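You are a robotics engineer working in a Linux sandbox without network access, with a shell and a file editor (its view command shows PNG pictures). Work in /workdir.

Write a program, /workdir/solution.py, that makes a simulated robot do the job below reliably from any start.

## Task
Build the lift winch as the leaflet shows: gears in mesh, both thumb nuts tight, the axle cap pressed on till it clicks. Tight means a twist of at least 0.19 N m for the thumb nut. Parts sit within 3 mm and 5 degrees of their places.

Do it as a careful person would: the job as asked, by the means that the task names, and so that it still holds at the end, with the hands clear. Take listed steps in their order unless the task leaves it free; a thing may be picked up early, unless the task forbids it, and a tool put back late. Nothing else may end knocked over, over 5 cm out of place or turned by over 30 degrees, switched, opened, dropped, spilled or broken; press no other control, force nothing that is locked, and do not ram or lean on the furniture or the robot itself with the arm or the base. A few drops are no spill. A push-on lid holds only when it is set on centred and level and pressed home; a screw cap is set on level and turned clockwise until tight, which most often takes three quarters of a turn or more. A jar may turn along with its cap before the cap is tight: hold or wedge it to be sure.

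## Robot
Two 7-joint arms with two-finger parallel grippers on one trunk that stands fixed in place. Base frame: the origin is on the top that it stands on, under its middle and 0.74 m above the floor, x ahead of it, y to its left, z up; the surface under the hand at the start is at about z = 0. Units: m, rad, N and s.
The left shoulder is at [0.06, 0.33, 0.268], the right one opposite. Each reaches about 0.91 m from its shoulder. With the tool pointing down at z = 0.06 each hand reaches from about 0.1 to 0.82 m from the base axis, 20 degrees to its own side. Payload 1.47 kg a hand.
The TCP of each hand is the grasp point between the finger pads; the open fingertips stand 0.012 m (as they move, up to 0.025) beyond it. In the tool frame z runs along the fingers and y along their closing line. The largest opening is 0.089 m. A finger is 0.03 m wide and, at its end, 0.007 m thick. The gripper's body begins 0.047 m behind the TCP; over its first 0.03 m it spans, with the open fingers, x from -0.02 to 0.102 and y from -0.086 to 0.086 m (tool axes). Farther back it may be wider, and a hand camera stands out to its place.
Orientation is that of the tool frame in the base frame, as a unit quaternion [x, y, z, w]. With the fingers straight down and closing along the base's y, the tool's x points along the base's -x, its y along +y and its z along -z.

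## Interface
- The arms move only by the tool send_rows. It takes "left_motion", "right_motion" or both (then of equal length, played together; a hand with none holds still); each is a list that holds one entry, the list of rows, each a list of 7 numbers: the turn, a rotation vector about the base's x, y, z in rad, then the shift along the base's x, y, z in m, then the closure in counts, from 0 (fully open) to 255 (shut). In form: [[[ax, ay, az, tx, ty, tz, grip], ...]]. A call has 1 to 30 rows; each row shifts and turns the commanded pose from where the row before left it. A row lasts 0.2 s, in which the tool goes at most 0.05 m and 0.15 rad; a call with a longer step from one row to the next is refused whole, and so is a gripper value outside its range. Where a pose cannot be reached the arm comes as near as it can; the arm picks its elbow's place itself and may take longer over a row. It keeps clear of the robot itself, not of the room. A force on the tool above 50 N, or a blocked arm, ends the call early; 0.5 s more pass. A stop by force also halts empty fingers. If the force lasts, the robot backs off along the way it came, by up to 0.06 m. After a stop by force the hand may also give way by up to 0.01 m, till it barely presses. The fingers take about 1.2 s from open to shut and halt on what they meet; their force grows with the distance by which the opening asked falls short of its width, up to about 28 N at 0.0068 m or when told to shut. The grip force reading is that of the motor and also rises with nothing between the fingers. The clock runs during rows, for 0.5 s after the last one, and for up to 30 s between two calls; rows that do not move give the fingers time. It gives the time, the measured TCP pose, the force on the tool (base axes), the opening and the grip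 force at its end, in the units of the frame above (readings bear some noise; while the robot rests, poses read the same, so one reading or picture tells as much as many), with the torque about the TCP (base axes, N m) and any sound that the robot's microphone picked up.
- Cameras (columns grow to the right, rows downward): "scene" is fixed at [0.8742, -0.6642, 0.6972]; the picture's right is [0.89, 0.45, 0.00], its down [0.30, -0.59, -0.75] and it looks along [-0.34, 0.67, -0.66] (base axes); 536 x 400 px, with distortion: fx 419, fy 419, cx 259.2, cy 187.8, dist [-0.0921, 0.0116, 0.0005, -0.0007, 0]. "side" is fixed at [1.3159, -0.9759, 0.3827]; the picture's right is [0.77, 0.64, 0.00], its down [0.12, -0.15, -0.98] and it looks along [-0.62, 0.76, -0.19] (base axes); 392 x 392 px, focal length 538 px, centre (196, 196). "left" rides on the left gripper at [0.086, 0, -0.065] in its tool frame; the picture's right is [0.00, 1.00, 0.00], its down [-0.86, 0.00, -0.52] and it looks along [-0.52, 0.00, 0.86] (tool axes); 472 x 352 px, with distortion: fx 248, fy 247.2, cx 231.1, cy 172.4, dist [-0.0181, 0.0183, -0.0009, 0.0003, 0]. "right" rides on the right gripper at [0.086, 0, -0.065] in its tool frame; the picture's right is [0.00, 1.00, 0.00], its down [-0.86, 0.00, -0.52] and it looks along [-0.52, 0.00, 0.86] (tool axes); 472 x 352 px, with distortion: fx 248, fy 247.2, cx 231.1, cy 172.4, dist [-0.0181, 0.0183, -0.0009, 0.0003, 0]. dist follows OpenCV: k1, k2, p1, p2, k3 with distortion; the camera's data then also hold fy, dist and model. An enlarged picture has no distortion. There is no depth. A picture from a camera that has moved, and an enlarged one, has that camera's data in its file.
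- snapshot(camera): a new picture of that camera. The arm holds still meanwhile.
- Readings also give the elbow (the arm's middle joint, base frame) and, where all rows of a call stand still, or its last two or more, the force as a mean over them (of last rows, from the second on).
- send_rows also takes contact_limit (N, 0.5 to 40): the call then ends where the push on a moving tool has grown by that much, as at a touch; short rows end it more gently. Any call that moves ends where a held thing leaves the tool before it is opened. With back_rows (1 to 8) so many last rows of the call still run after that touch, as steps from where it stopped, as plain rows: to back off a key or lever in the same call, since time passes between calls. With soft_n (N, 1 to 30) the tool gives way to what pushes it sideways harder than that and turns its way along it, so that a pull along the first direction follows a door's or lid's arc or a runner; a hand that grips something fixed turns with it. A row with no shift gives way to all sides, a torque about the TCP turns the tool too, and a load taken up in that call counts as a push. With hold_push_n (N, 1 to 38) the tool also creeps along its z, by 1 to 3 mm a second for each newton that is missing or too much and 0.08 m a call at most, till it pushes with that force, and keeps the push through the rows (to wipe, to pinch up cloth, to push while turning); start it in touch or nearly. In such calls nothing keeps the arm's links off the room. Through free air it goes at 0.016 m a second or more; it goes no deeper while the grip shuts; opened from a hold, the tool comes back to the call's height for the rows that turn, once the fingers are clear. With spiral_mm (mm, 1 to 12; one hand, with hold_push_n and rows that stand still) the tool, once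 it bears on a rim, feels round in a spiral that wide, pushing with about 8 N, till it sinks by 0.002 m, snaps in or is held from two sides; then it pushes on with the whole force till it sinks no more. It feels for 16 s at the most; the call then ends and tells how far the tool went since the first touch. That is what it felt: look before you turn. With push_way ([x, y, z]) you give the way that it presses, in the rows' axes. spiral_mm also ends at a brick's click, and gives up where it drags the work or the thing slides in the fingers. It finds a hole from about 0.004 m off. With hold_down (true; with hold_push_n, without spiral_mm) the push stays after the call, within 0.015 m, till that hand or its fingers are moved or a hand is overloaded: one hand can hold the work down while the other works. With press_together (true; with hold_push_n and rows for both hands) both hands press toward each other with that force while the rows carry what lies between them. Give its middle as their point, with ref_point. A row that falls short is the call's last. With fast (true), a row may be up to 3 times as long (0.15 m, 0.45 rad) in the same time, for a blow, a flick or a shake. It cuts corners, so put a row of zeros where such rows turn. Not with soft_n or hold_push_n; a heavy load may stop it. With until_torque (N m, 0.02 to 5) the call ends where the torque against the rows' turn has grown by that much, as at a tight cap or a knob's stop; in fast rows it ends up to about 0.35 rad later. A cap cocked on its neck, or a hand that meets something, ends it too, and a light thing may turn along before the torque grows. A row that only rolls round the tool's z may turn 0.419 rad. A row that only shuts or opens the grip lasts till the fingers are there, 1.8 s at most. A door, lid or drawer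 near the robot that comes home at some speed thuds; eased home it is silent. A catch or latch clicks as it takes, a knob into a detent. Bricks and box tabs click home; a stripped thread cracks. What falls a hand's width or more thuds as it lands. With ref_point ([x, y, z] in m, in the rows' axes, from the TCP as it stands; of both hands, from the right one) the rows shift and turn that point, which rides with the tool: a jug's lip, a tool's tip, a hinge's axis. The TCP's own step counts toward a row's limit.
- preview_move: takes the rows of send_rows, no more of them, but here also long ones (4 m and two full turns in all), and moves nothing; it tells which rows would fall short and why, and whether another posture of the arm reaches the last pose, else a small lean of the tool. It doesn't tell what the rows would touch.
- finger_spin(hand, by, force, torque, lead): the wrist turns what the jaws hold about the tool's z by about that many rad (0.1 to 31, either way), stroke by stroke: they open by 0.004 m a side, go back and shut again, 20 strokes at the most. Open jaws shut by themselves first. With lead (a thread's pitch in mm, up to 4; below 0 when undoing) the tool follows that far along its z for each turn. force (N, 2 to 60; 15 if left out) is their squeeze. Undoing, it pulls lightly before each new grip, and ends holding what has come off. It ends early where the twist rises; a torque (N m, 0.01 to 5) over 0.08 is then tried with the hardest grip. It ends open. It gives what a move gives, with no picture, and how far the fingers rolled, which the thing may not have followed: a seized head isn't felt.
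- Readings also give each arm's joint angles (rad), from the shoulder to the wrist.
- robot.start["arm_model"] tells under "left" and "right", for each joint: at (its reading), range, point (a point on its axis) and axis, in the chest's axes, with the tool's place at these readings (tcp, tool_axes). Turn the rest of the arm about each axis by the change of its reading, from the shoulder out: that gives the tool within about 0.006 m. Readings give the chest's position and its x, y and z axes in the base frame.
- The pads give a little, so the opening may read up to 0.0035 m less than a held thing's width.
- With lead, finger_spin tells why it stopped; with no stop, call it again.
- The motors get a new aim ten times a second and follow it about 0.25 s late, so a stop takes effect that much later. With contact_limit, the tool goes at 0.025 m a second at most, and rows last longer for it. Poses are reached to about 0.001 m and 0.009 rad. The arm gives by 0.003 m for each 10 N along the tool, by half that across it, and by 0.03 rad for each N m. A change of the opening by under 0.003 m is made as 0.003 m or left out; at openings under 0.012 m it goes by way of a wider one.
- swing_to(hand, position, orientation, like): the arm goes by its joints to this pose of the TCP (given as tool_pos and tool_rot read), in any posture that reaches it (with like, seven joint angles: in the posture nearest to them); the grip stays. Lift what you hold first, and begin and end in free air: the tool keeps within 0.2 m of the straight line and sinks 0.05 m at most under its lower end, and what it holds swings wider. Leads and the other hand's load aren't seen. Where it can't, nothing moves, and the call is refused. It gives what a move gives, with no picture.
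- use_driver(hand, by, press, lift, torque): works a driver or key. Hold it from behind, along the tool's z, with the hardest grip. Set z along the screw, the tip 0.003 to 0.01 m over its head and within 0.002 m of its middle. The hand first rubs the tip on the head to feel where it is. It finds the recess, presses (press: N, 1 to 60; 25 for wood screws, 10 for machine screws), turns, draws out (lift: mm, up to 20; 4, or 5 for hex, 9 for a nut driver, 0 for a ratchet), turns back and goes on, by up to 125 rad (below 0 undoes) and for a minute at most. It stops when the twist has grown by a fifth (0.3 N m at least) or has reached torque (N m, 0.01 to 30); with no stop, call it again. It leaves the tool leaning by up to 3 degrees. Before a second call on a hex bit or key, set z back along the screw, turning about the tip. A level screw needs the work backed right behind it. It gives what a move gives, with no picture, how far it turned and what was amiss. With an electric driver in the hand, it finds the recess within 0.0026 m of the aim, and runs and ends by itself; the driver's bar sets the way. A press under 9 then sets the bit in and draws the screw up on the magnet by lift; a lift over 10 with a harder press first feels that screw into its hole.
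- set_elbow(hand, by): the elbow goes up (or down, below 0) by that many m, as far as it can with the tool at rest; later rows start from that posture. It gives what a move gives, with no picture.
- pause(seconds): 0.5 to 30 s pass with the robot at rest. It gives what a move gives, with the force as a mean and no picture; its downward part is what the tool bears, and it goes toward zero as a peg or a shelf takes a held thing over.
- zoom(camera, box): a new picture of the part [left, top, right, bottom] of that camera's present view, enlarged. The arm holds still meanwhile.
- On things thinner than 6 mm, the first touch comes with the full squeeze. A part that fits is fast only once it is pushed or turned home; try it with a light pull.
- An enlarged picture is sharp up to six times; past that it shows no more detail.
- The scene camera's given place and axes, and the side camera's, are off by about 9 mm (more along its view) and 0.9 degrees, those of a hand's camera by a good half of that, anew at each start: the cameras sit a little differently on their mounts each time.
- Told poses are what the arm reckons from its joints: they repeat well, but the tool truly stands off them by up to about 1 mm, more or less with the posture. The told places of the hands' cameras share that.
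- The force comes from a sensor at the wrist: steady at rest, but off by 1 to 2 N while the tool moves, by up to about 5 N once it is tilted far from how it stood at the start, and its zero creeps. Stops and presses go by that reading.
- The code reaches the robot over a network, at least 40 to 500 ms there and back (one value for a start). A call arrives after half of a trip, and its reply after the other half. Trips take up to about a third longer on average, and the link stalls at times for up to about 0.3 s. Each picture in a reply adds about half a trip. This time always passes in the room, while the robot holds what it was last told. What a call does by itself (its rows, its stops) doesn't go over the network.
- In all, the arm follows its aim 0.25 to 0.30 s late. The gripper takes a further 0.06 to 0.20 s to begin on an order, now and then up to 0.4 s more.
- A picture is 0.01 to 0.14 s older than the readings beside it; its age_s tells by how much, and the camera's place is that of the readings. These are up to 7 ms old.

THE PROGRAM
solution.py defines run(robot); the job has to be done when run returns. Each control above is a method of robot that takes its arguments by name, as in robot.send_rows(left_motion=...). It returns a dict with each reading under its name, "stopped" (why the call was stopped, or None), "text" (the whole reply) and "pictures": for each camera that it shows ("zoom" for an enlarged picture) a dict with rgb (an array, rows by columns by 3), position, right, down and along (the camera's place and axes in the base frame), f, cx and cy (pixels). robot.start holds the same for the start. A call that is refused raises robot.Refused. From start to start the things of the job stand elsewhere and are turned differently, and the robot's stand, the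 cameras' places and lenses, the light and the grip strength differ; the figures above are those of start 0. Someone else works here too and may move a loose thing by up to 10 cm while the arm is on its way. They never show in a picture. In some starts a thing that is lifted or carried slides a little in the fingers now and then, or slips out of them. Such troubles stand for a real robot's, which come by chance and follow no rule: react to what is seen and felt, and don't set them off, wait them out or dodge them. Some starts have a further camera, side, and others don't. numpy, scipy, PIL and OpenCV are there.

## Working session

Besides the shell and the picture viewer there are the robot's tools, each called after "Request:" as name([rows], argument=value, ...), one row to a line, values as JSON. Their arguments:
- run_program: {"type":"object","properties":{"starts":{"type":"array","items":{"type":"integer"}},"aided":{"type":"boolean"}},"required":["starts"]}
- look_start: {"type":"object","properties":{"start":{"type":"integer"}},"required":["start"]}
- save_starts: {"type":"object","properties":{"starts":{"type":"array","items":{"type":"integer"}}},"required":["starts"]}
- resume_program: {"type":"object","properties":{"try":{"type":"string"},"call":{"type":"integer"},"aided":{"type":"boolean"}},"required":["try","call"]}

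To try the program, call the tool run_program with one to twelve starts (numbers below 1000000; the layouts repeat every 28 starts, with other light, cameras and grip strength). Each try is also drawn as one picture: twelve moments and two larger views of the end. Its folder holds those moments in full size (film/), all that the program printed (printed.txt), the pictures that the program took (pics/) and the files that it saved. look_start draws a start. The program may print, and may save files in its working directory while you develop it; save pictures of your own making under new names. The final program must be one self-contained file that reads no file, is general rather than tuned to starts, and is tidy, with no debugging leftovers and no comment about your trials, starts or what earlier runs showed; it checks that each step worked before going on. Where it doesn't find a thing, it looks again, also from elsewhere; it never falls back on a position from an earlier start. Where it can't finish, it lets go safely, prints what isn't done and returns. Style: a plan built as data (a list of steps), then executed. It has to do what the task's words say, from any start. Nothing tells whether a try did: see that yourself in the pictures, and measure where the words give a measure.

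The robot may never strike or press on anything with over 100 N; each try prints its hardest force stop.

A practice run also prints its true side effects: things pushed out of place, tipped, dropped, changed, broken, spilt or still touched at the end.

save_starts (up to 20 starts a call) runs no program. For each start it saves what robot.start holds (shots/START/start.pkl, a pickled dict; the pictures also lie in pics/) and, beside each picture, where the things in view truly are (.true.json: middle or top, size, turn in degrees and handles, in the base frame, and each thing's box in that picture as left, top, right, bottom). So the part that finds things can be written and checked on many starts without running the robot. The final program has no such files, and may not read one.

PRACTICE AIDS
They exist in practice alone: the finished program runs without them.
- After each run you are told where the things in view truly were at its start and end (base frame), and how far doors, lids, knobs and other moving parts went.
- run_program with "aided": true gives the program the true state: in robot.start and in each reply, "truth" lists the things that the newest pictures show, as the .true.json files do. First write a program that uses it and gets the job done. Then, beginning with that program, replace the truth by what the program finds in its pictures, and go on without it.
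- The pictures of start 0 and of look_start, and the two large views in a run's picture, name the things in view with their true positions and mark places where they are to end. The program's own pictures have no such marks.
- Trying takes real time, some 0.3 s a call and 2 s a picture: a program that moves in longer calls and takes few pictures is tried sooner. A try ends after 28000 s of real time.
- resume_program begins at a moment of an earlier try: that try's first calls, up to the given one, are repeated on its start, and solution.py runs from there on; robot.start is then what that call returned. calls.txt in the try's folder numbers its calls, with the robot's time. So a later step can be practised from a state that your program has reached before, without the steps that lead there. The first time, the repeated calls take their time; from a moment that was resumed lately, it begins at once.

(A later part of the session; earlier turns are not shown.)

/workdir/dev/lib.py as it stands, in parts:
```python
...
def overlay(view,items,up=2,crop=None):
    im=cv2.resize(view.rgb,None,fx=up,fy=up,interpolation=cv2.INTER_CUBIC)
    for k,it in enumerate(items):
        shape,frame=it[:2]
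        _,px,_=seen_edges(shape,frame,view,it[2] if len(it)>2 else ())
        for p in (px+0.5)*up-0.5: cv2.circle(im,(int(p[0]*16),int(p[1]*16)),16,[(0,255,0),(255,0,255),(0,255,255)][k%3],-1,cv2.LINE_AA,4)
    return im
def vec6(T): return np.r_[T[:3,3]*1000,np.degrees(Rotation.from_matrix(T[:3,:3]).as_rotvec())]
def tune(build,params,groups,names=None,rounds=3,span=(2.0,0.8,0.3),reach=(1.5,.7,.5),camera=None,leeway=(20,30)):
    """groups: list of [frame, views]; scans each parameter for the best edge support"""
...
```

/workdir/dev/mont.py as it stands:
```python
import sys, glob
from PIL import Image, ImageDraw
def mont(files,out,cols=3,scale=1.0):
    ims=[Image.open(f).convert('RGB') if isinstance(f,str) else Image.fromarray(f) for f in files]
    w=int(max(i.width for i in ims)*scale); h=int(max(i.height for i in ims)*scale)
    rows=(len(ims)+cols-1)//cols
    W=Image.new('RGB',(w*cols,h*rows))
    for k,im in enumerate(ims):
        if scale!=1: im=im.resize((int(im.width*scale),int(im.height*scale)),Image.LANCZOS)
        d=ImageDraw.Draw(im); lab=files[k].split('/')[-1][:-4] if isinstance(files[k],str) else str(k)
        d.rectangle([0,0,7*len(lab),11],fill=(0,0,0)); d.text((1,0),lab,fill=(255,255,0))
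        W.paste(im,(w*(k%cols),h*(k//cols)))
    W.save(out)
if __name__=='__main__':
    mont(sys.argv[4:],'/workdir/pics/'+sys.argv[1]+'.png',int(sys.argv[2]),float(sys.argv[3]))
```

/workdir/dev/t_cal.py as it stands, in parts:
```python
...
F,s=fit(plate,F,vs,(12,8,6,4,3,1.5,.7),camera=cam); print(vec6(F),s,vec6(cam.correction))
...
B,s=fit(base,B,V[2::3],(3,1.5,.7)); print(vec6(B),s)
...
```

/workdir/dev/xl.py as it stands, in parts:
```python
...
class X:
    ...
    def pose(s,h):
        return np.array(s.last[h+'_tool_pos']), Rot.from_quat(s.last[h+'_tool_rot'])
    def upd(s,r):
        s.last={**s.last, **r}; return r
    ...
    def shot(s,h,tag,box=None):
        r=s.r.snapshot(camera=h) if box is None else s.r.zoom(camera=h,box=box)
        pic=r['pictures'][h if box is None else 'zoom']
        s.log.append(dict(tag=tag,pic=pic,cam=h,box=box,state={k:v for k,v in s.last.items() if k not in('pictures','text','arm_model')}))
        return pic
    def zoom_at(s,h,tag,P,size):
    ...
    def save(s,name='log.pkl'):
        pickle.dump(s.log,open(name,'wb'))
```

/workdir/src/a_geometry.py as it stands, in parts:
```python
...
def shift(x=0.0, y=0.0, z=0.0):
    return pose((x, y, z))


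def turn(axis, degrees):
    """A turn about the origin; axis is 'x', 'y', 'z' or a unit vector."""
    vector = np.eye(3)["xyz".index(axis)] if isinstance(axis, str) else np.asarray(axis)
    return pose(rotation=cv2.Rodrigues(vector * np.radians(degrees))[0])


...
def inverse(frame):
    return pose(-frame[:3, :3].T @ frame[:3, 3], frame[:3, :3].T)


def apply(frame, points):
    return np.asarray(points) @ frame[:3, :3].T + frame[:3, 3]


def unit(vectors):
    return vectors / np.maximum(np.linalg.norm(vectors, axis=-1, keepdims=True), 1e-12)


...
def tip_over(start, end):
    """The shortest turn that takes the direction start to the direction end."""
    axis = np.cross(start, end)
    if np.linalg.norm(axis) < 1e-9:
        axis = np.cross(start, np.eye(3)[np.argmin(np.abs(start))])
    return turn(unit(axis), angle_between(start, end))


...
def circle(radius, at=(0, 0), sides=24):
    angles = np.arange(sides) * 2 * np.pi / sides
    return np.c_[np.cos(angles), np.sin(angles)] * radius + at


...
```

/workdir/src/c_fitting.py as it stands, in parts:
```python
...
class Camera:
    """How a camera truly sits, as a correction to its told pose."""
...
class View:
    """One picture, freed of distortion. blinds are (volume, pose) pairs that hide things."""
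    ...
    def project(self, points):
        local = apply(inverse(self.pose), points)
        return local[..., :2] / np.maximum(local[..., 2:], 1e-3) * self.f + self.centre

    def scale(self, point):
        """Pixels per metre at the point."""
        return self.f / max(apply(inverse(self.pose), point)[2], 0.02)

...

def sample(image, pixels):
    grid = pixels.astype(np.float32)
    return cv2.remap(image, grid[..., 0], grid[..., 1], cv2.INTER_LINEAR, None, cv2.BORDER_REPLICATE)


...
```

View /workdir/pics/m.png

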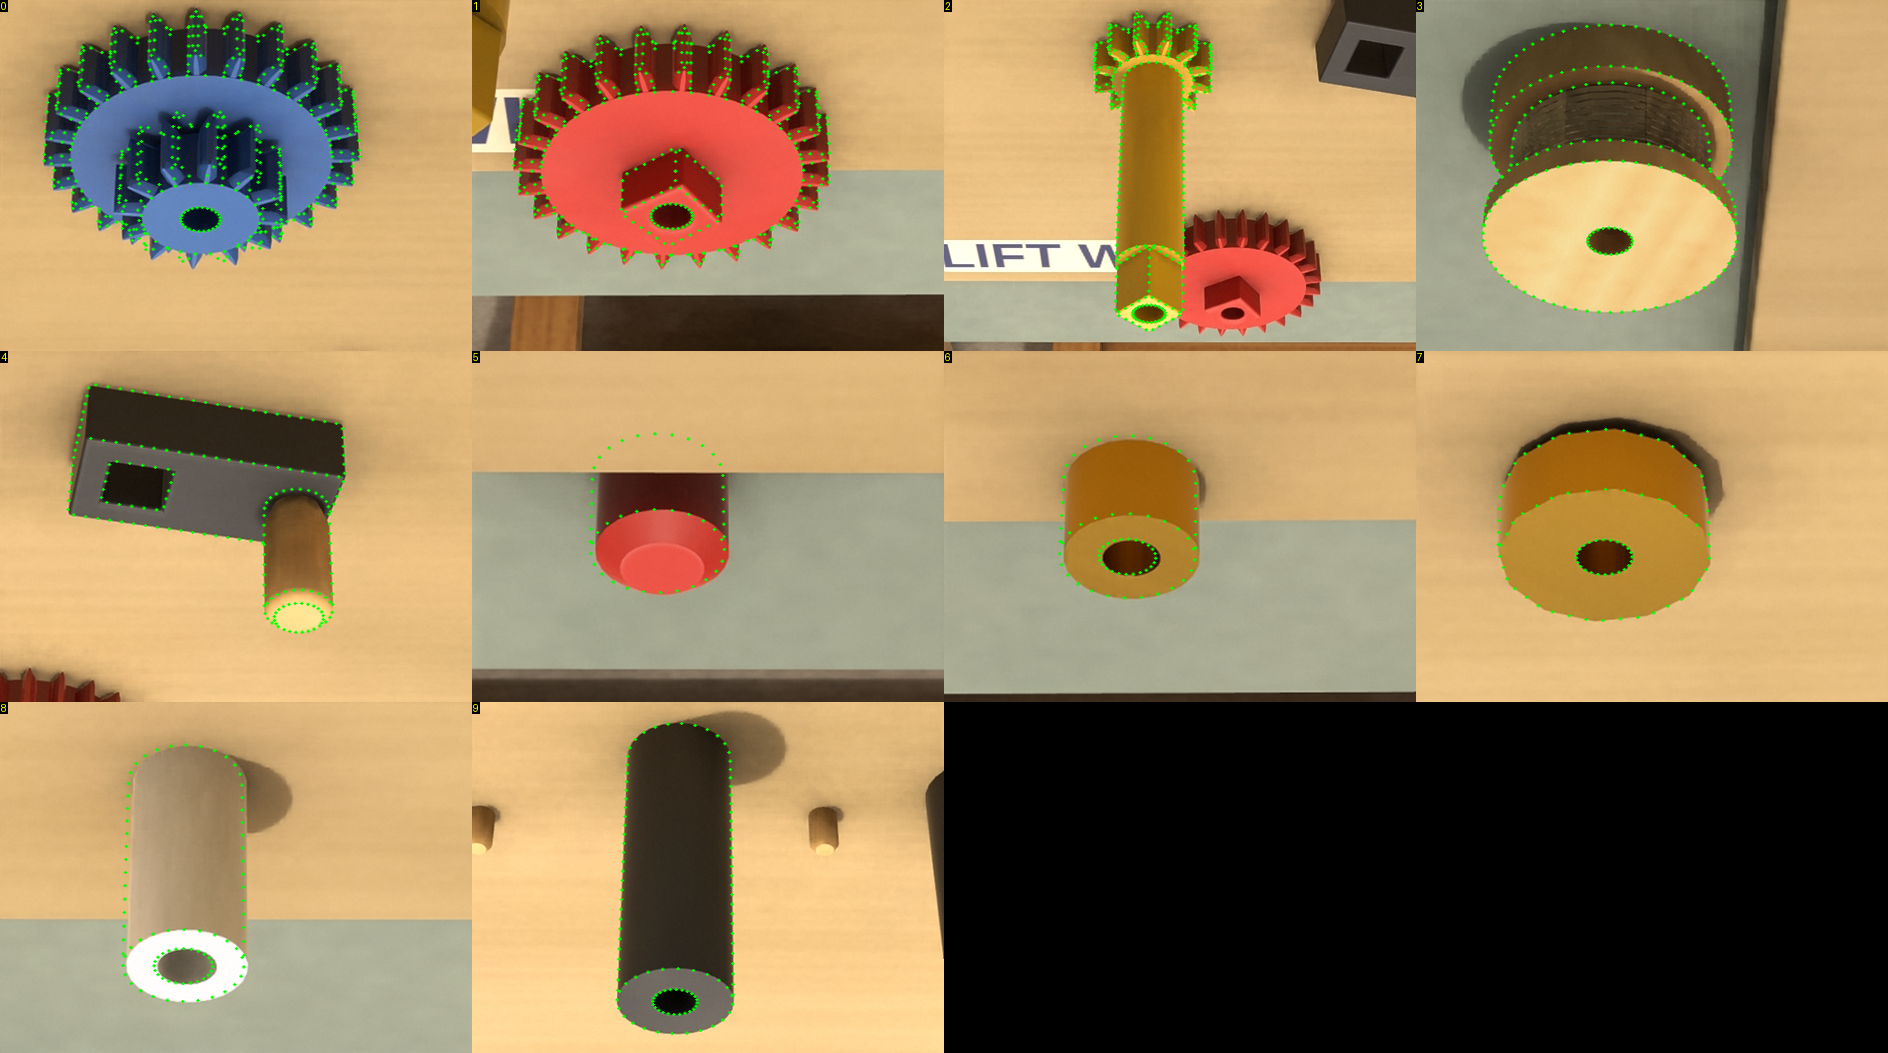

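```bash
cd /workdir
cat > src/e_chain.py <<'EOF'


# --------------------------------------------------------------------------------------
# An arm's joints
# --------------------------------------------------------------------------------------

DOWN = turn("y", 180)
CAMERA_MOUNT = pose((0.086, 0, -0.064), np.array([(0, 1, 0), (-0.8563, 0, -0.5165), (-0.5165, 0, 0.8563)]).T)


def skew(vector):
    return np.cross(np.eye(3), vector)


class Chain:
    """Forward and inverse kinematics, from the arm model that the robot tells."""

    def __init__(self, model, chest):
        self.at = np.array(model["at"])
        self.limits = np.array(model["range"])
        self.points = apply(chest, model["point"])
        self.axes = unit(np.array(model["axis"]) @ chest[:3, :3].T)
        self.tool = chest @ pose(model["tcp"], Rotation.from_matrix(np.array(model["tool_axes"]).T).as_matrix())
        self.skews = np.array([skew(axis) for axis in self.axes])
        self.squares = self.skews @ self.skews

    def links(self, joints):
        """How far each link has moved from where the model has it."""
        angles = (joints - self.at)[:, None, None]
        links = np.tile(np.eye(4), (7, 1, 1))
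        links[:, :3, :3] += np.sin(angles) * self.skews + (1 - np.cos(angles)) * self.squares
        links[:, :3, 3] = self.points - np.einsum("kij,kj->ki", links[:, :3, :3], self.points)
        for k in range(1, 7):
            links[k] = links[k - 1] @ links[k]
        return links

    def tool_at(self, joints):
        return self.links(joints)[-1] @ self.tool

    def solve(self, goal, joints, free=range(7)):
        """Joint angles near the given ones that reach the goal, or None."""
        joints, free = np.array(joints, float), list(free)
        for _ in range(30):
            links = self.links(joints)
            tool = links[-1] @ self.tool
            error = np.r_[goal[:3, 3] - tool[:3, 3], 0.3 * cv2.Rodrigues(goal[:3, :3] @ tool[:3, :3].T)[0].ravel()]
            if np.abs(error).max() < 0.2 * MM:
                return joints
            axes = np.einsum("kij,kj->ki", links[:, :3, :3], self.axes)
            points = np.einsum("kij,kj->ki", links[:, :3, :3], self.points) + links[:, :3, 3]
            slopes = np.hstack([np.cross(axes, tool[:3, 3] - points), 0.3 * axes])[free]
            step = slopes @ np.linalg.solve(slopes.T @ slopes + 1e-4 * np.eye(6), error)
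            joints[free] += step * min(1, 0.6 / np.abs(step).max())
        return None
EOF
cat > solution.py <<'EOF'
import sys; sys.path.insert(0,'/workdir/dev')
from xl import *
from lib import *
def run(robot):
    x=X(robot); s=robot.start
    chest=pose(s['chest position'],np.array(s['chest axes']).T)
    C={h:Chain(s['arm_model'][h],chest) for h in('left','right')}
    def go(h,T,j3=0.0):
        q=np.array(x.last[h+'_joint angles']); q[2]=j3
        q=C[h].solve(T,q,[0,1,3,4,5,6]); q[6]=(q[6]+np.pi)%(2*np.pi)-np.pi
        r=x.upd(robot.swing_to(hand=h,position=list(T[:3,3]),orientation=list(Rotation.from_matrix(T[:3,:3]).as_quat()),like=list(q)))
        qq=np.array(r[h+'_joint angles'])
        print(h,q.round(3),qq,vec6(inverse(T)@C[h].tool_at(qq)).round(2),r['time'])
    def cam_at(eye,target,roll):
        z=unit(np.array(target)-eye); 
        T=tip_over(-UP,z)@turn('z',roll)@DOWN@turn('z',90); T[:3,3]=eye
        return T@inverse(CAMERA_MOUNT)
    def mount(h):
        st=x.last; T=pose(st[h+'_tool_pos'],Rotation.from_quat(st[h+'_tool_rot']).as_matrix())
        print('  mount',vec6(inverse(T)@View(x.shot(h,'m',[100,100,300,250]),Camera()).told).round(2),st[h+'_tool_pos'],x.log[-1]['pic']['position']); x.log.pop()
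    for a,b,sg in (('left','right',1),('right','left',-1)):
        go(b,pose((0.55,-sg*0.45,0.2))@DOWN)
        go(a,pose((0.45,sg*0.2,0.35))@turn('x',-sg*35)@turn('z',-90 if sg>0 else -270)@DOWN)
        mount(a); x.upd(robot.pause(seconds=1)); mount(a); x.upd(robot.pause(seconds=1)); mount(a)
        x.shot(a,'arm')
        go(a,pose((0.40,sg*0.1,0.45))@turn('z',-sg*25)@turn('x',-sg*40)@turn('z',-90 if sg>0 else -270)@DOWN)
        x.shot(a,'arm'); mount(a)
        x.shot('scene','arm'); x.shot('side','arm')
        go(a,pose((0.45,sg*0.3,0.3))@DOWN)
    x.save()
EOF
```

```text
(no output)
```

Request:
run_program(starts=[2])

```text
start 2: the program ran to its end; ended at 57 s after 28 calls; force stops 0; side effects: none; picture: runs/007_start2/film.png
truly, at the start (base frame, m): winch base middle [0.465, -0.07, 0.061], turned 90.0 degrees; double gear middle [0.339, -0.331, 0.011], turned -149.0 degrees; drive pinion middle [0.36, -0.173, 0.037], turned 119.0 degrees; brass collar middle [0.651, -0.006, 0.018], turned -120.0 degrees; drum gear middle [0.429, -0.283, 0.021], turned 145.0 degrees; string drum middle [0.555, -0.415, 0.021], turned 107.0 degrees; white spacer middle [0.618, 0.163, 0.026], turned 74.0 degrees; black pillar middle [0.411, 0.11, 0.038], turned -178.0 degrees; black pillar middle [0.449, 0.29, 0.008], turned 177.0 degrees; top plate middle [0.6, -0.07, 0.025], turned 90.0 degrees; winch crank middle [0.579, -0.296, 0.029], turned 90.0 degrees; thumb nut middle [0.557, 0.095, 0.018], turned 90.0 degrees; thumb nut middle [0.505, 0.173, 0.018], turned -31.0 degrees; axle cap middle [0.494, 0.063, 0.019], turned 62.0 degrees; winch project board middle [0.525, -0.07, 0.011], turned 90.0 degrees; winch leaflet middle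 [0.209, -0.062, 0.133], turned 90.0 degrees
truly, at the end (base frame, m): winch base middle [0.465, -0.07, 0.061], turned 90.0 degrees; double gear middle [0.339, -0.331, 0.011], turned -149.0 degrees; drive pinion middle [0.36, -0.173, 0.037], turned 119.0 degrees; brass collar middle [0.651, -0.006, 0.018], turned -120.0 degrees; drum gear middle [0.429, -0.283, 0.021], turned 145.0 degrees; string drum middle [0.555, -0.415, 0.021], turned 107.0 degrees; white spacer middle [0.618, 0.163, 0.026], turned 74.0 degrees; black pillar middle [0.411, 0.11, 0.038], turned -178.0 degrees; black pillar middle [0.449, 0.29, 0.008], turned 177.0 degrees; top plate middle [0.6, -0.07, 0.025], turned 90.0 degrees; winch crank middle [0.579, -0.296, 0.029], turned 90.0 degrees; thumb nut middle [0.557, 0.095, 0.018], turned 90.0 degrees; thumb nut middle [0.505, 0.173, 0.018], turned -31.0 degrees; axle cap middle [0.494, 0.063, 0.019], turned 62.0 degrees; winch project board middle [0.525, -0.07, 0.011], turned 90.0 degrees; winch leaflet middle [0.209, -0.062, 0.133], turned 90.0 degrees
right [-0.241  0.14   0.     1.954 -0.     1.048  2.901] [-0.166  0.141 -0.079  1.955  0.014  1.044  2.896] [-0.41 -0.21  0.59 -0.03 -0.13  0.3 ] 6.9
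left [-0.008 -0.299  0.     2.107  0.623  1.382  1.427] [-0.007 -0.302  0.     2.11   0.623  1.379  1.428] [ 0.11 -0.32  0.2  -0.13  0.05 -0.05] 12.5
  mount [ 85.53  -0.35 -65.26 -24.32 -24.35  87.6 ] [0.4498, 0.2, 0.3498] [0.4492 0.3075 0.3541]
  mount [ 85.74  -0.51 -64.98 -24.43 -24.37  87.64] [0.4499, 0.2, 0.3499] [0.4492 0.3075 0.354 ]
  mount [ 85.74  -0.51 -64.98 -24.43 -24.37  87.64] [0.4499, 0.2, 0.3499] [0.4492 0.3075 0.354 ]
left [ 0.19  -0.178  0.     1.735  0.684  1.739  1.389] [ 0.126 -0.176  0.059  1.73   0.689  1.749  1.381] [-0.55 -0.3   0.81  0.28  0.25  0.24] 20.6
  mount [ 86.49  -0.86 -65.12 -24.62 -24.19  87.41] [0.3996, 0.0991, 0.4504] [0.4453 0.1971 0.445 ]
left [ 0.077 -0.297  0.     2.138 -0.     1.301 -3.065] [ 0.108 -0.295 -0.026  2.136 -0.009  1.302 -3.054] [-0.26 -0.16  0.18 -0.07  0.07 -0.15] 29.3
left [-0.24   0.141  0.     1.953 -0.     1.048  2.901] [-0.138  0.143 -0.108  1.953  0.017  1.049  2.883] [0.52 0.54 0.92 0.   0.14 0.26] 37.1
right [-0.008 -0.301  0.     2.108  0.623  1.382  1.427] [ 0.012 -0.298 -0.017  2.105  0.618  1.382  1.431] [-0.28 -0.02  0.07 -0.15  0.03 -0.04] 40.0
  mount [ 87.17  -0.21 -64.15 -24.52 -24.42  87.65] [0.4498, -0.2, 0.3504] [ 0.4502 -0.3082  0.353 ]
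  mount [ 86.95  -0.05 -64.3  -24.4  -24.46  87.53] [0.45, -0.2001, 0.3501] [ 0.4502 -0.3082  0.3529]
  mount [ 86.95  -0.05 -64.3  -24.41 -24.46  87.53] [0.45, -0.2001, 0.3501] [ 0.4502 -0.3082  0.3529]
right [ 0.189 -0.179  0.     1.736  0.685  1.74   1.389] [ 0.141 -0.183  0.042  1.738  0.689  1.738  1.382] [ 0.28 -0.47 -0.32  0.36  0.21 -0.15] 48.0
  mount [ 87.57  -0.08 -64.32 -24.6  -24.37  87.78] [0.3998, -0.0998, 0.4501] [ 0.4456 -0.1981  0.4434]
right [ 0.076 -0.298  0.     2.138  0.     1.301 -3.065] [ 0.117 -0.298 -0.035  2.14  -0.009  1.302 -3.06 ] [ 0.72  0.46  0.81 -0.08  0.15 -0.28] 57.0
```

```bash
cd /workdir/dev; cat > t_arm.py <<'EOF'
from lib import *
L=pickle.load(open('/workdir/runs/007_start2/log.pkl','rb'))
s=pickle.load(open('/workdir/shots/2/start.pkl','rb'))
chest=pose(s['chest position'],np.array(s['chest axes']).T)
C={h:Chain(s['arm_model'][h],chest) for h in('left','right')}
def spheres(c):
    P,A=c.points,c.axes
    u=unit(P[2]-P[1]); f=unit(P[4]-P[3]); side=A[1]; e=A[3]; w=A[5]
    a5=A[4]*np.sign(A[4]@(P[4]-P[3]))
    out=[(1,P[1]+side*0.06,.05),(1,P[1]+side*.06+u*.08,.05),(1,P[1]+side*.03+u*.14,.05),(1,P[1]+u*.2,.045),(0,P[1],.055),(2,P[3],.045),(3,P[3]+e*.05,.045),
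         (3,P[4]-a5*.25,.045),(4,P[4]-a5*.12,.045),(4,P[4],.045),(4,P[4]+w*.04,.04),(5,P[6]+A[6]*np.sign(A[6]@(P[5]-P[6]))*.097,.045)]
    return out
ims=[]
for l in L:
    v=View(l['pic'],Camera()); im=cv2.resize(v.rgb,None,fx=1.3,fy=1.3)
    for h in C:
        if h==l['cam']: continue
        lk=C[h].links(np.array(l['state'][h+'_joint angles']))
        for k,p,r in spheres(C[h]):
            w=apply(lk[k],p); q=v.project(w)*1.3
            cv2.circle(im,(int(q[0]),int(q[1])),int(r*v.scale(w)*1.3),(255,0,0) if h=='right' else (0,0,255),1)
    ims.append(im)
mont([ims[i] for i in (0,1,3,4,5,7)],'/workdir/pics/m.png',3,.9)
EOF
python3 t_arm.py
```

```text
(no output)
```

View /workdir/pics/m.png

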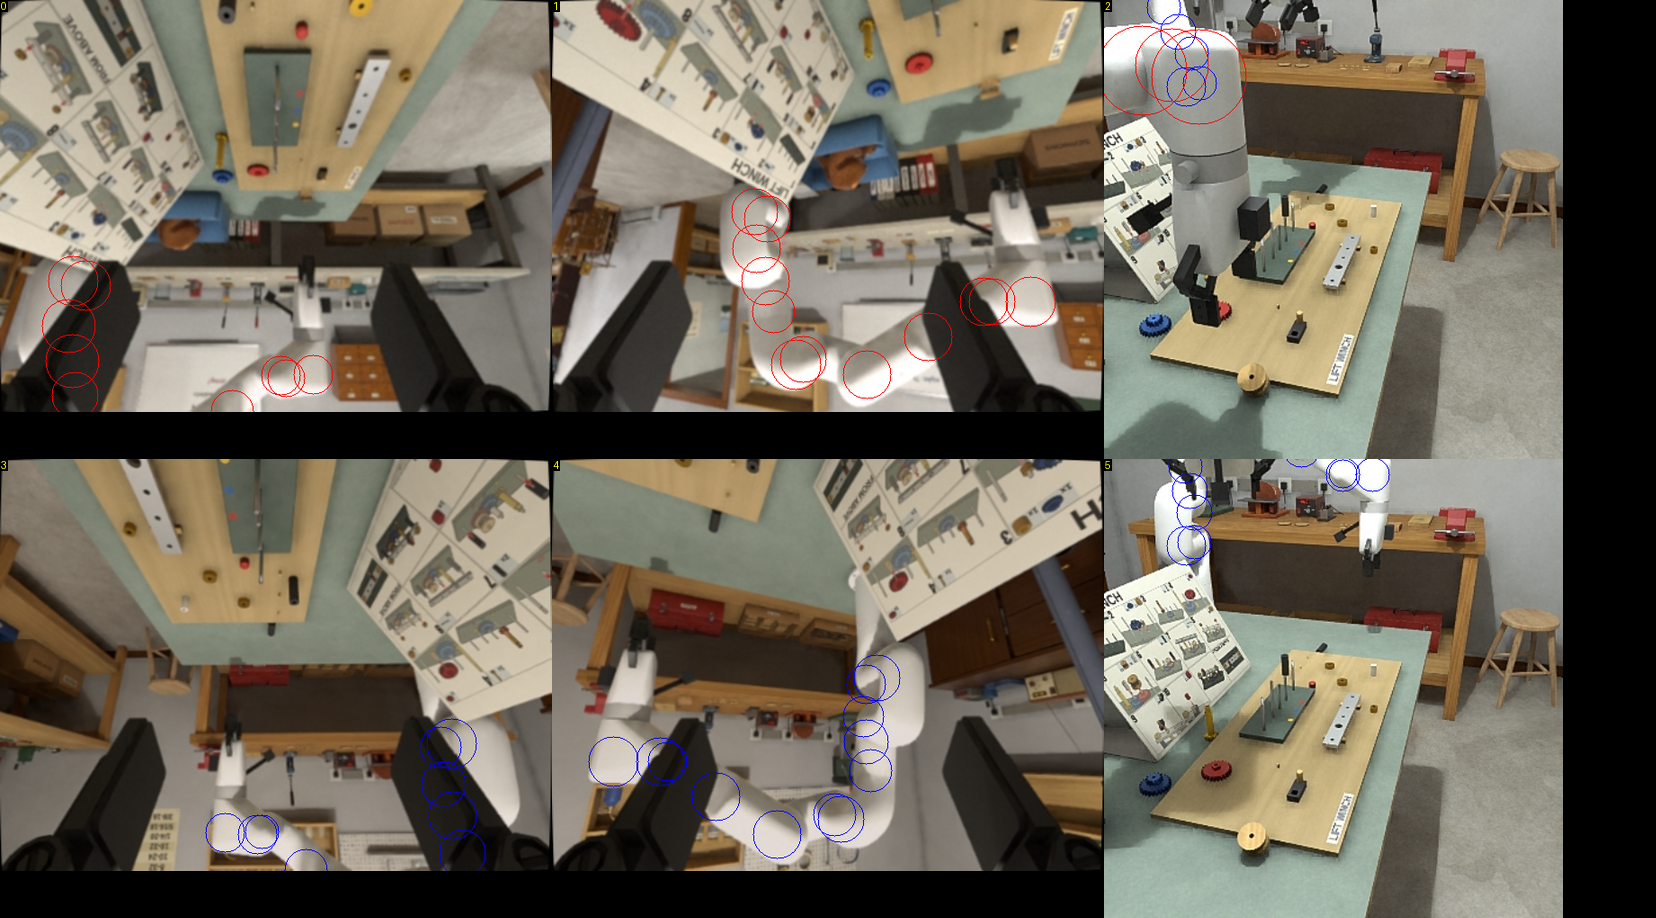

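```bash
cd /workdir/dev; cat > t_arm2.py <<'EOF'
from lib import *
TT=pickle.load(open('/workdir/truth.pkl','rb'))
def spheres(c,sg):
    P,A=c.points,c.axes
    u=unit(P[2]-P[1]); side=A[1]*sg; e=A[3]*sg; w=A[5]*sg
    a5=A[4]*np.sign(A[4]@(P[4]-P[3]))
    return [(1,P[1]+side*0.085,.05),(1,P[1]+side*.085+u*.06,.05),(1,P[1]+side*.075+u*.12,.05),(1,P[1]+side*.02+u*.15,.05),(1,P[1]+u*.21,.045),(0,P[1],.055),(2,P[3],.045),(2,P[3]-e*.05,.045),(3,P[3]+e*.05,.045),
         (3,P[4]-a5*.25,.045),(4,P[4]-a5*.12,.045),(4,P[4],.045),(4,P[4]+w*.04,.04),(5,P[6]+A[6]*np.sign(A[6]@(P[5]-P[6]))*.097,.045)]
ims=[]
for n,camn in ((2,'scene'),(4,'scene'),(9,'side'),(0,'side'),(5,'side'),(12,'side')):
    s=pickle.load(open(f'/workdir/shots/{n}/start.pkl','rb'))
    chest=pose(s['chest position'],np.array(s['chest axes']).T)
    C={h:Chain(s['arm_model'][h],chest) for h in('left','right')}
    v=View(s['pictures'][camn],Camera()); k=1.3; im=cv2.resize(v.rgb,None,fx=k,fy=k)
    for h in C:
        lk=C[h].links(np.array(s[h+'_joint angles']))
        for j,p,r in spheres(C[h],1 if h=='right' else -1):
            w=apply(lk[j],p); q=v.project(w)*k
            cv2.circle(im,(int(q[0]),int(q[1])),int(r*v.scale(w)*k),(255,0,0) if h=='right' else (0,0,255),1)
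    t=[t for t in TT[n] if t['name']=='winch leaflet'][0]
    F=pose((*t['centre'][:2],0))@turn('z',t['yaw']-90)
    pts=apply(F,np.array([(.0965,-.21,0),(.0965,.21,0),(-.0965,.21,.265),(-.0965,-.21,.265)]))
    cv2.polylines(im,[(v.project(pts)*k).astype(np.int32)],True,(0,255,0),1)
    ims.append(im)
mont(ims,'/workdir/pics/m.png',3,.85)
EOF
python3 t_arm2.py
```

```text
(no output)
```

View /workdir/pics/m.png

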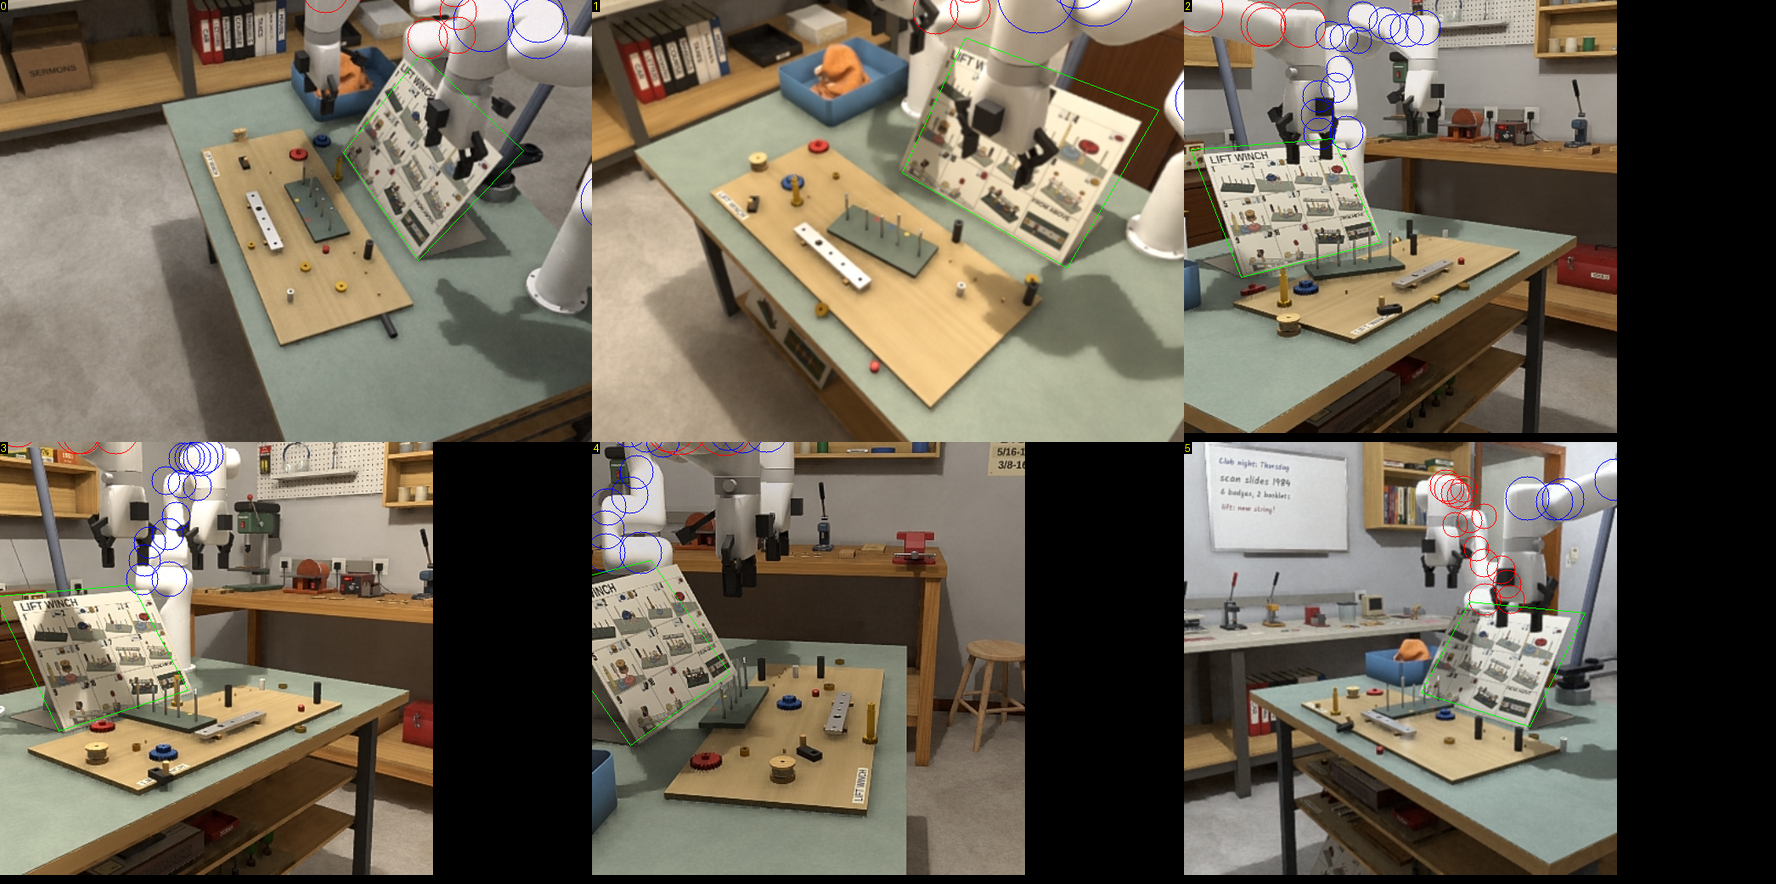

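```bash
cd /workdir
cat > solution.py <<'EOF'
import sys; sys.path.insert(0,'/workdir/dev')
from xl import *
from lib import *
def run(robot):
    x=X(robot); s=robot.start
    chest=pose(s['chest position'],np.array(s['chest axes']).T)
    C={h:Chain(s['arm_model'][h],chest) for h in('left','right')}
    def go(h,T,j3=0.0):
        q=np.array(x.last[h+'_joint angles']); q[2]=j3
        q=C[h].solve(T,q,[0,1,3,4,5,6])
        if q is None: print('no ik',h,T[:3,3]); return
        q[6]=(q[6]+np.pi)%(2*np.pi)-np.pi
        try: r=x.upd(robot.swing_to(hand=h,position=list(T[:3,3]),orientation=list(Rotation.from_matrix(T[:3,:3]).as_quat()),like=list(q)))
        except robot.Refused as e: print('refused',e); return
        print(h,q.round(2),r['time'],r['stopped'])
    def facing(target,yaw,lean,dist):
        return pose(target)@turn('z',yaw)@DOWN@turn('y',31.1-lean)@pose(rotation=CAMERA_MOUNT[:3,:3])@shift(z=-dist)@inverse(CAMERA_MOUNT)
    def pano(h):
        for j in range(2):
            for i in range(3): x.shot(h,'pano',[157*i,117*j,157*i+158,117*j+118])
    B=np.array([t for t in s['truth'] if t['name']=='winch base'][0]['centre'])
    park=lambda h,sg: go(h,pose((0.36,sg*0.52,0.32))@turn('z',sg*90)@DOWN)
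    park('left',1)
    for h,sg in (('right',-1),('left',1)):
        for eye,yaw,pitch in (((0.27,-0.06+sg*0.19,0.45),sg*5,0),((0.48,-0.06+sg*0.42,0.42),-sg*90,0),((0.68,-0.06+sg*0.2,0.42),180,8)):
            R=turn('z',yaw)@DOWN@turn('y',pitch)
            T=R.copy(); T[:3,3]=np.array(eye)-R[:3,:3]@CAMERA_MOUNT[:3,3]
            go(h,T); pano(h)
        for yaw,lean,d in ((sg*250,31,.27),(sg*180,20,.27),(sg*90,31,.27),(sg*20,45,.29),(sg*20,12,.27)):
            go(h,facing(B,yaw,lean,d)); x.zoom_at(h,'cal',B,0.2)
        if h=='right': park(h,sg)
    x.save()
EOF
```

```text
(no output)
```

Request:
run_program(starts=[6], aided=true)

```text
start 6: the program ran to its end; ended at 70 s after 64 calls; force stops 0; side effects: none; picture: runs/008_start6/film.png
truly, at the start (base frame, m): winch base middle [0.428, -0.079, 0.061], turned -93.0 degrees; double gear middle [0.546, -0.227, 0.024], turned -104.0 degrees; drive pinion middle [0.327, -0.289, 0.031], turned -83.0 degrees; brass collar middle [0.637, -0.208, 0.018], turned 1.0 degrees; drum gear middle [0.406, -0.376, 0.021], turned -30.0 degrees; string drum middle [0.522, -0.371, 0.026], turned 69.0 degrees; white spacer middle [0.352, 0.267, 0.014], turned 36.0 degrees; black pillar middle [0.34, 0.075, 0.008], turned 93.0 degrees; black pillar middle [0.578, 0.147, 0.038], turned 144.0 degrees; top plate middle [0.6, -0.07, 0.025], turned 90.0 degrees; winch crank middle [0.667, -0.306, 0.029], turned 47.0 degrees; thumb nut middle [0.561, 0.1, 0.018], turned -134.0 degrees; thumb nut middle [0.641, 0.147, 0.018], turned 21.0 degrees; axle cap middle [0.689, 0.059, 0.007], turned -168.0 degrees; winch leaflet middle [0.215, -0.088, 0.133], turned 92.0 degrees; winch project board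 middle [0.525, -0.07, 0.011], turned 90.0 degrees
truly, at the end (base frame, m): winch base middle [0.428, -0.079, 0.061], turned -93.0 degrees; double gear middle [0.546, -0.227, 0.024], turned -104.0 degrees; drive pinion middle [0.327, -0.289, 0.031], turned -83.0 degrees; brass collar middle [0.637, -0.208, 0.018], turned 1.0 degrees; drum gear middle [0.406, -0.376, 0.021], turned -30.0 degrees; string drum middle [0.522, -0.371, 0.026], turned 69.0 degrees; white spacer middle [0.352, 0.267, 0.014], turned 36.0 degrees; black pillar middle [0.34, 0.075, 0.008], turned 93.0 degrees; black pillar middle [0.578, 0.147, 0.038], turned 144.0 degrees; top plate middle [0.6, -0.07, 0.025], turned 90.0 degrees; winch crank middle [0.667, -0.306, 0.029], turned 47.0 degrees; thumb nut middle [0.561, 0.1, 0.018], turned -134.0 degrees; thumb nut middle [0.641, 0.147, 0.018], turned 21.0 degrees; axle cap middle [0.689, 0.059, 0.007], turned -168.0 degrees; winch project board middle [0.525, -0.07, 0.011], turned 90.0 degrees; winch leaflet middle [0.215, -0.088, 0.133], turned 92.0 degrees
left [-0.56 -0.42  0.    2.19  0.    1.38 -2.14] 2.3 None
right [ 0.24 -0.56  0.    2.1  -0.    1.6  -2.81] 4.2 None
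right [-0.15 -0.18  0.    1.87 -0.    1.45  1.42] 12.7 None
right [ 0.14  0.13  0.    1.59 -0.02  1.28  0.14] 17.8 None
right [ 0.48 -0.11  0.    2.16 -0.    1.09  1.7 ] 23.2 None
right [ 0.62 -0.14  0.    2.22 -0.14  0.91  0.7 ] 25.8 None
right [ 0.69  0.03  0.    2.01  0.    1.1  -0.88] 29.0 None
right [ 0.94 -0.3   0.    2.39 -0.28  1.   -1.71] 31.4 None
right [ 0.47  0.1   0.    1.88  0.24  1.4  -2.4 ] 33.7 None
right [-0.56 -0.42  0.    2.19 -0.    1.38 -2.14] 37.1 None
left [ 0.58 -0.4   0.    1.98  0.    1.56 -2.48] 39.4 None
left [ 0.13 -0.18  0.    1.87  0.    1.45  1.7 ] 47.8 None
left [ 0.36  0.23  0.    1.45 -0.05  1.33  0.36] 52.9 None
left [ 0.75  0.19  0.    1.8  -0.    1.15  1.97] 58.5 None
left [ 0.86  0.21  0.    1.79 -0.17  1.01  0.95] 61.1 None
left [ 0.9   0.41  0.    1.5   0.    1.23 -0.67] 64.4 None
left [ 1.12  0.15  0.    1.89 -0.27  1.09 -1.54] 66.8 None
left [ 0.71  0.4   0.    1.49  0.29  1.43 -2.15] 69.0 None
```

```bash
cd /workdir; python3 - <<'EOF'
s=open('src/c_fitting.py').read()
s=s.replace('''def sample(image, pixels):''','''def stitch(tiles):
    """Join enlarged pictures that were taken from one place into a single picture."""
    f = tiles[0]["f"]
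    spans = np.array([[-tile["cx"], -tile["cy"], tile["rgb"].shape[1] - tile["cx"],
                       tile["rgb"].shape[0] - tile["cy"]] for tile in tiles])
    spans *= f / np.array([[tile["f"]] for tile in tiles])
    centre = -spans[:, :2].min(0)
    width, height = (spans[:, 2:].max(0) + centre).astype(int)
    rgb = np.zeros((height, width, 3), np.uint8)
    for border in (cv2.BORDER_REPLICATE, cv2.BORDER_TRANSPARENT):
        for tile, span in zip(tiles, spans):
            scale = f / tile["f"]
            x, y = span[:2] + centre + (scale - 1) / 2
            cv2.warpAffine(tile["rgb"], np.array([[scale, 0, x], [0, scale, y]]), (width, height), rgb,
                           cv2.INTER_LINEAR, border)
    return dict(tiles[0], rgb=rgb, cx=centre[0], cy=centre[1])


def sample(image, pixels):''')
open('src/c_fitting.py','w').write(s)
EOF
cd dev; python3 - <<'EOF'
from lib import *
L=pickle.load(open('/workdir/runs/008_start6/log.pkl','rb'))
P=[l['pic'] for l in L if l['tag']=='pano']
print([(p['f'],p['cx'],p['cy'],p['rgb'].shape) for p in P[:6]])
mont([stitch(P[i:i+6])['rgb'] for i in range(0,36,6)],'/workdir/pics/m.png',2,.65)
EOF
```

```text
[(731.6, 685.3, 511.3, (351, 472, 3)), (732.6, 221.5, 512.0, (351, 472, 3)), (731.0, -241.0, 510.6, (351, 472, 3)), (731.0, 685.3, 164.3, (351, 472, 3)), (733.1, 221.4, 164.5, (351, 472, 3)), (732.1, -242.1, 164.3, (351, 472, 3))]
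```

View /workdir/pics/m.png

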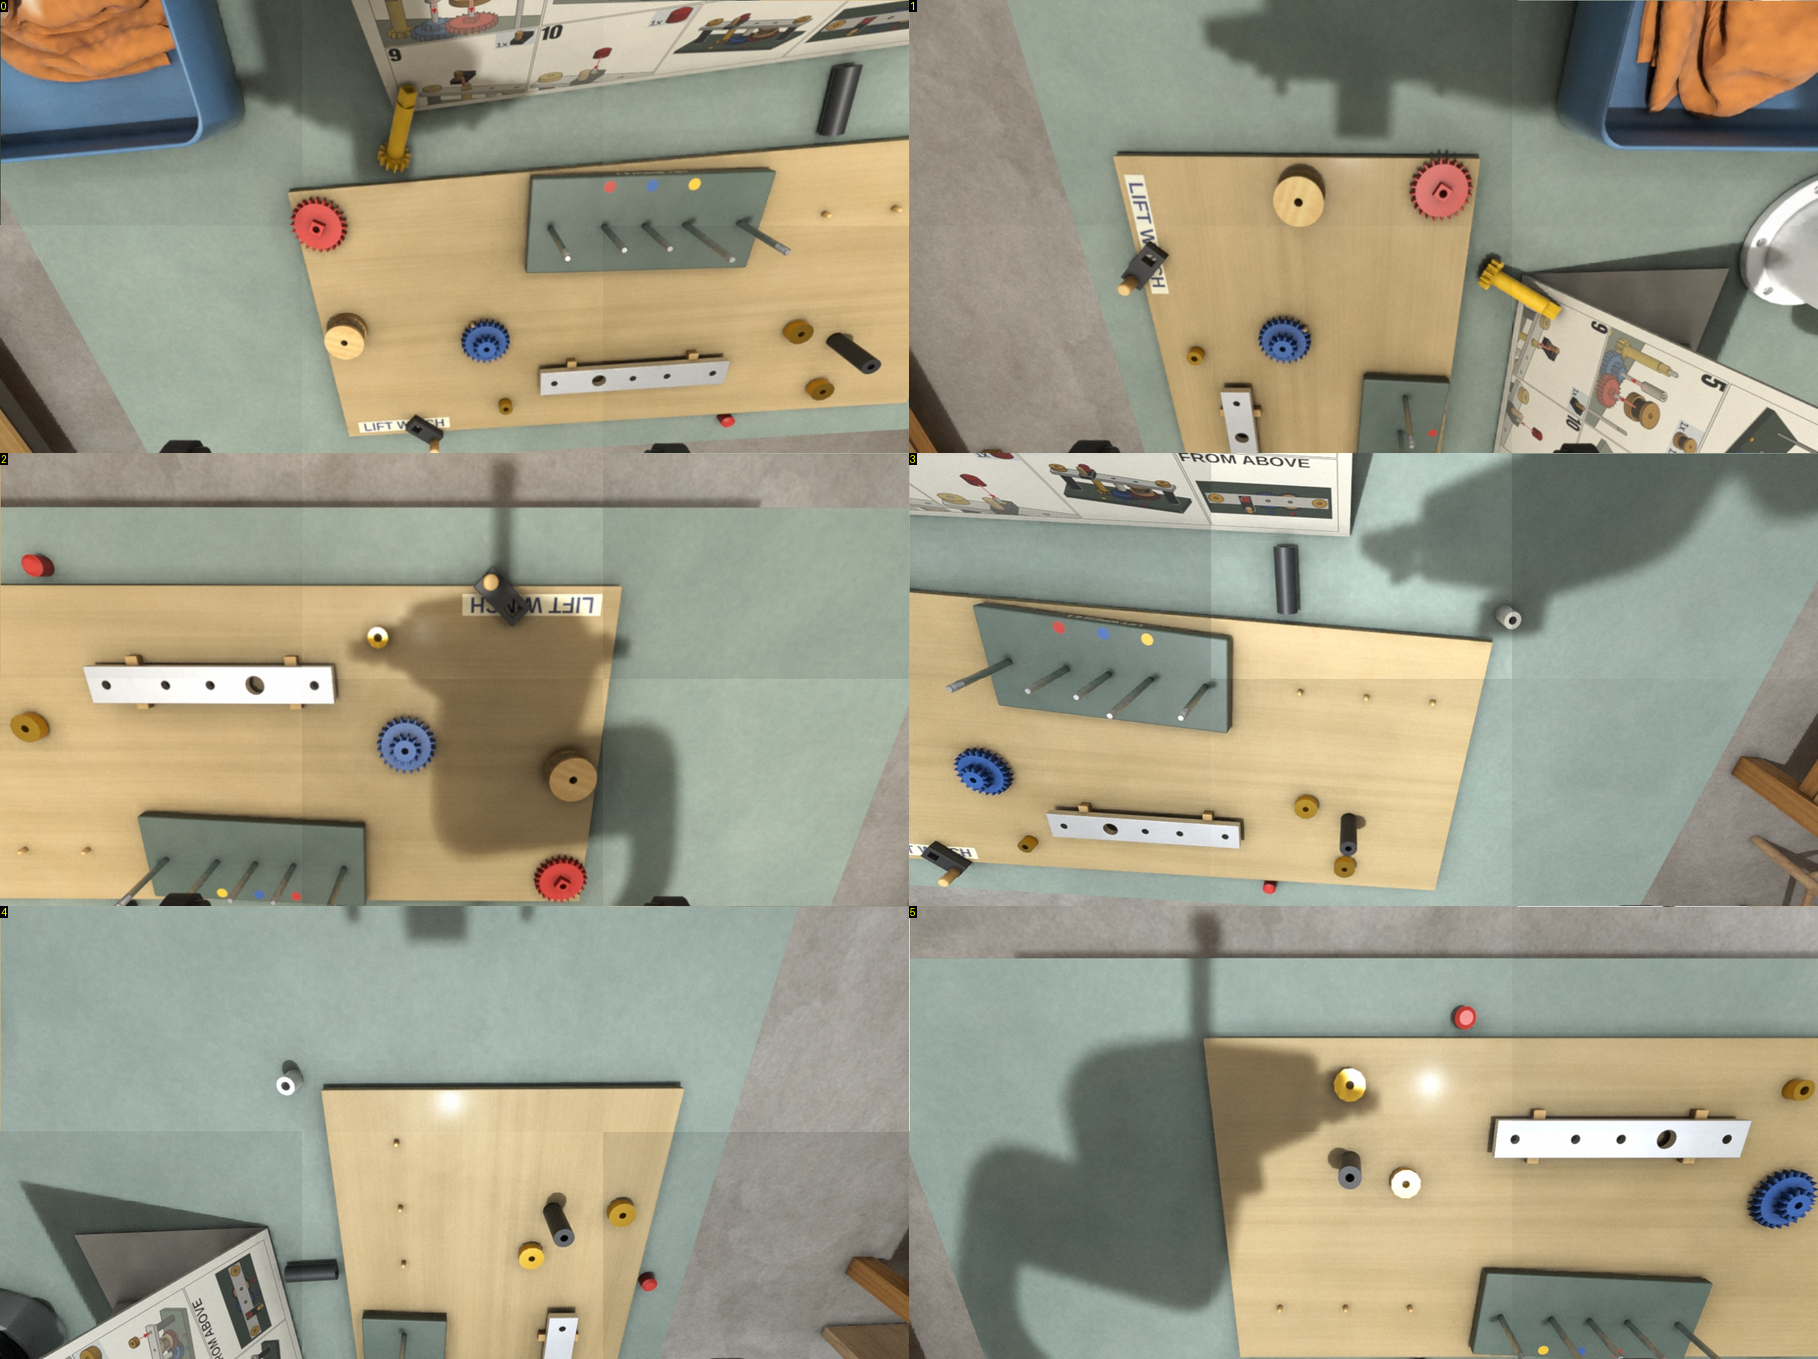

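```bash
cd /workdir; sed -i 's/^        print(h,q.round(2).*$/        if r["stopped"]: print(r["stopped"])/; s/((0.48,-0.06+sg\*0.42,0.42),-sg\*90,0),((0.68,-0.06+sg\*0.2,0.42),180,8)/((0.48,-0.06+sg*0.39,0.42),-sg*90,0),((0.68,-0.06+sg*0.17,0.44),180,2)/' solution.py; grep -n "0.39" solution.py | head -2; cp solution.py dev/collect.py
```

```text
25:        for eye,yaw,pitch in (((0.27,-0.06+sg*0.19,0.45),sg*5,0),((0.48,-0.06+sg*0.39,0.42),-sg*90,0),((0.68,-0.06+sg*0.17,0.44),180,2)):
```

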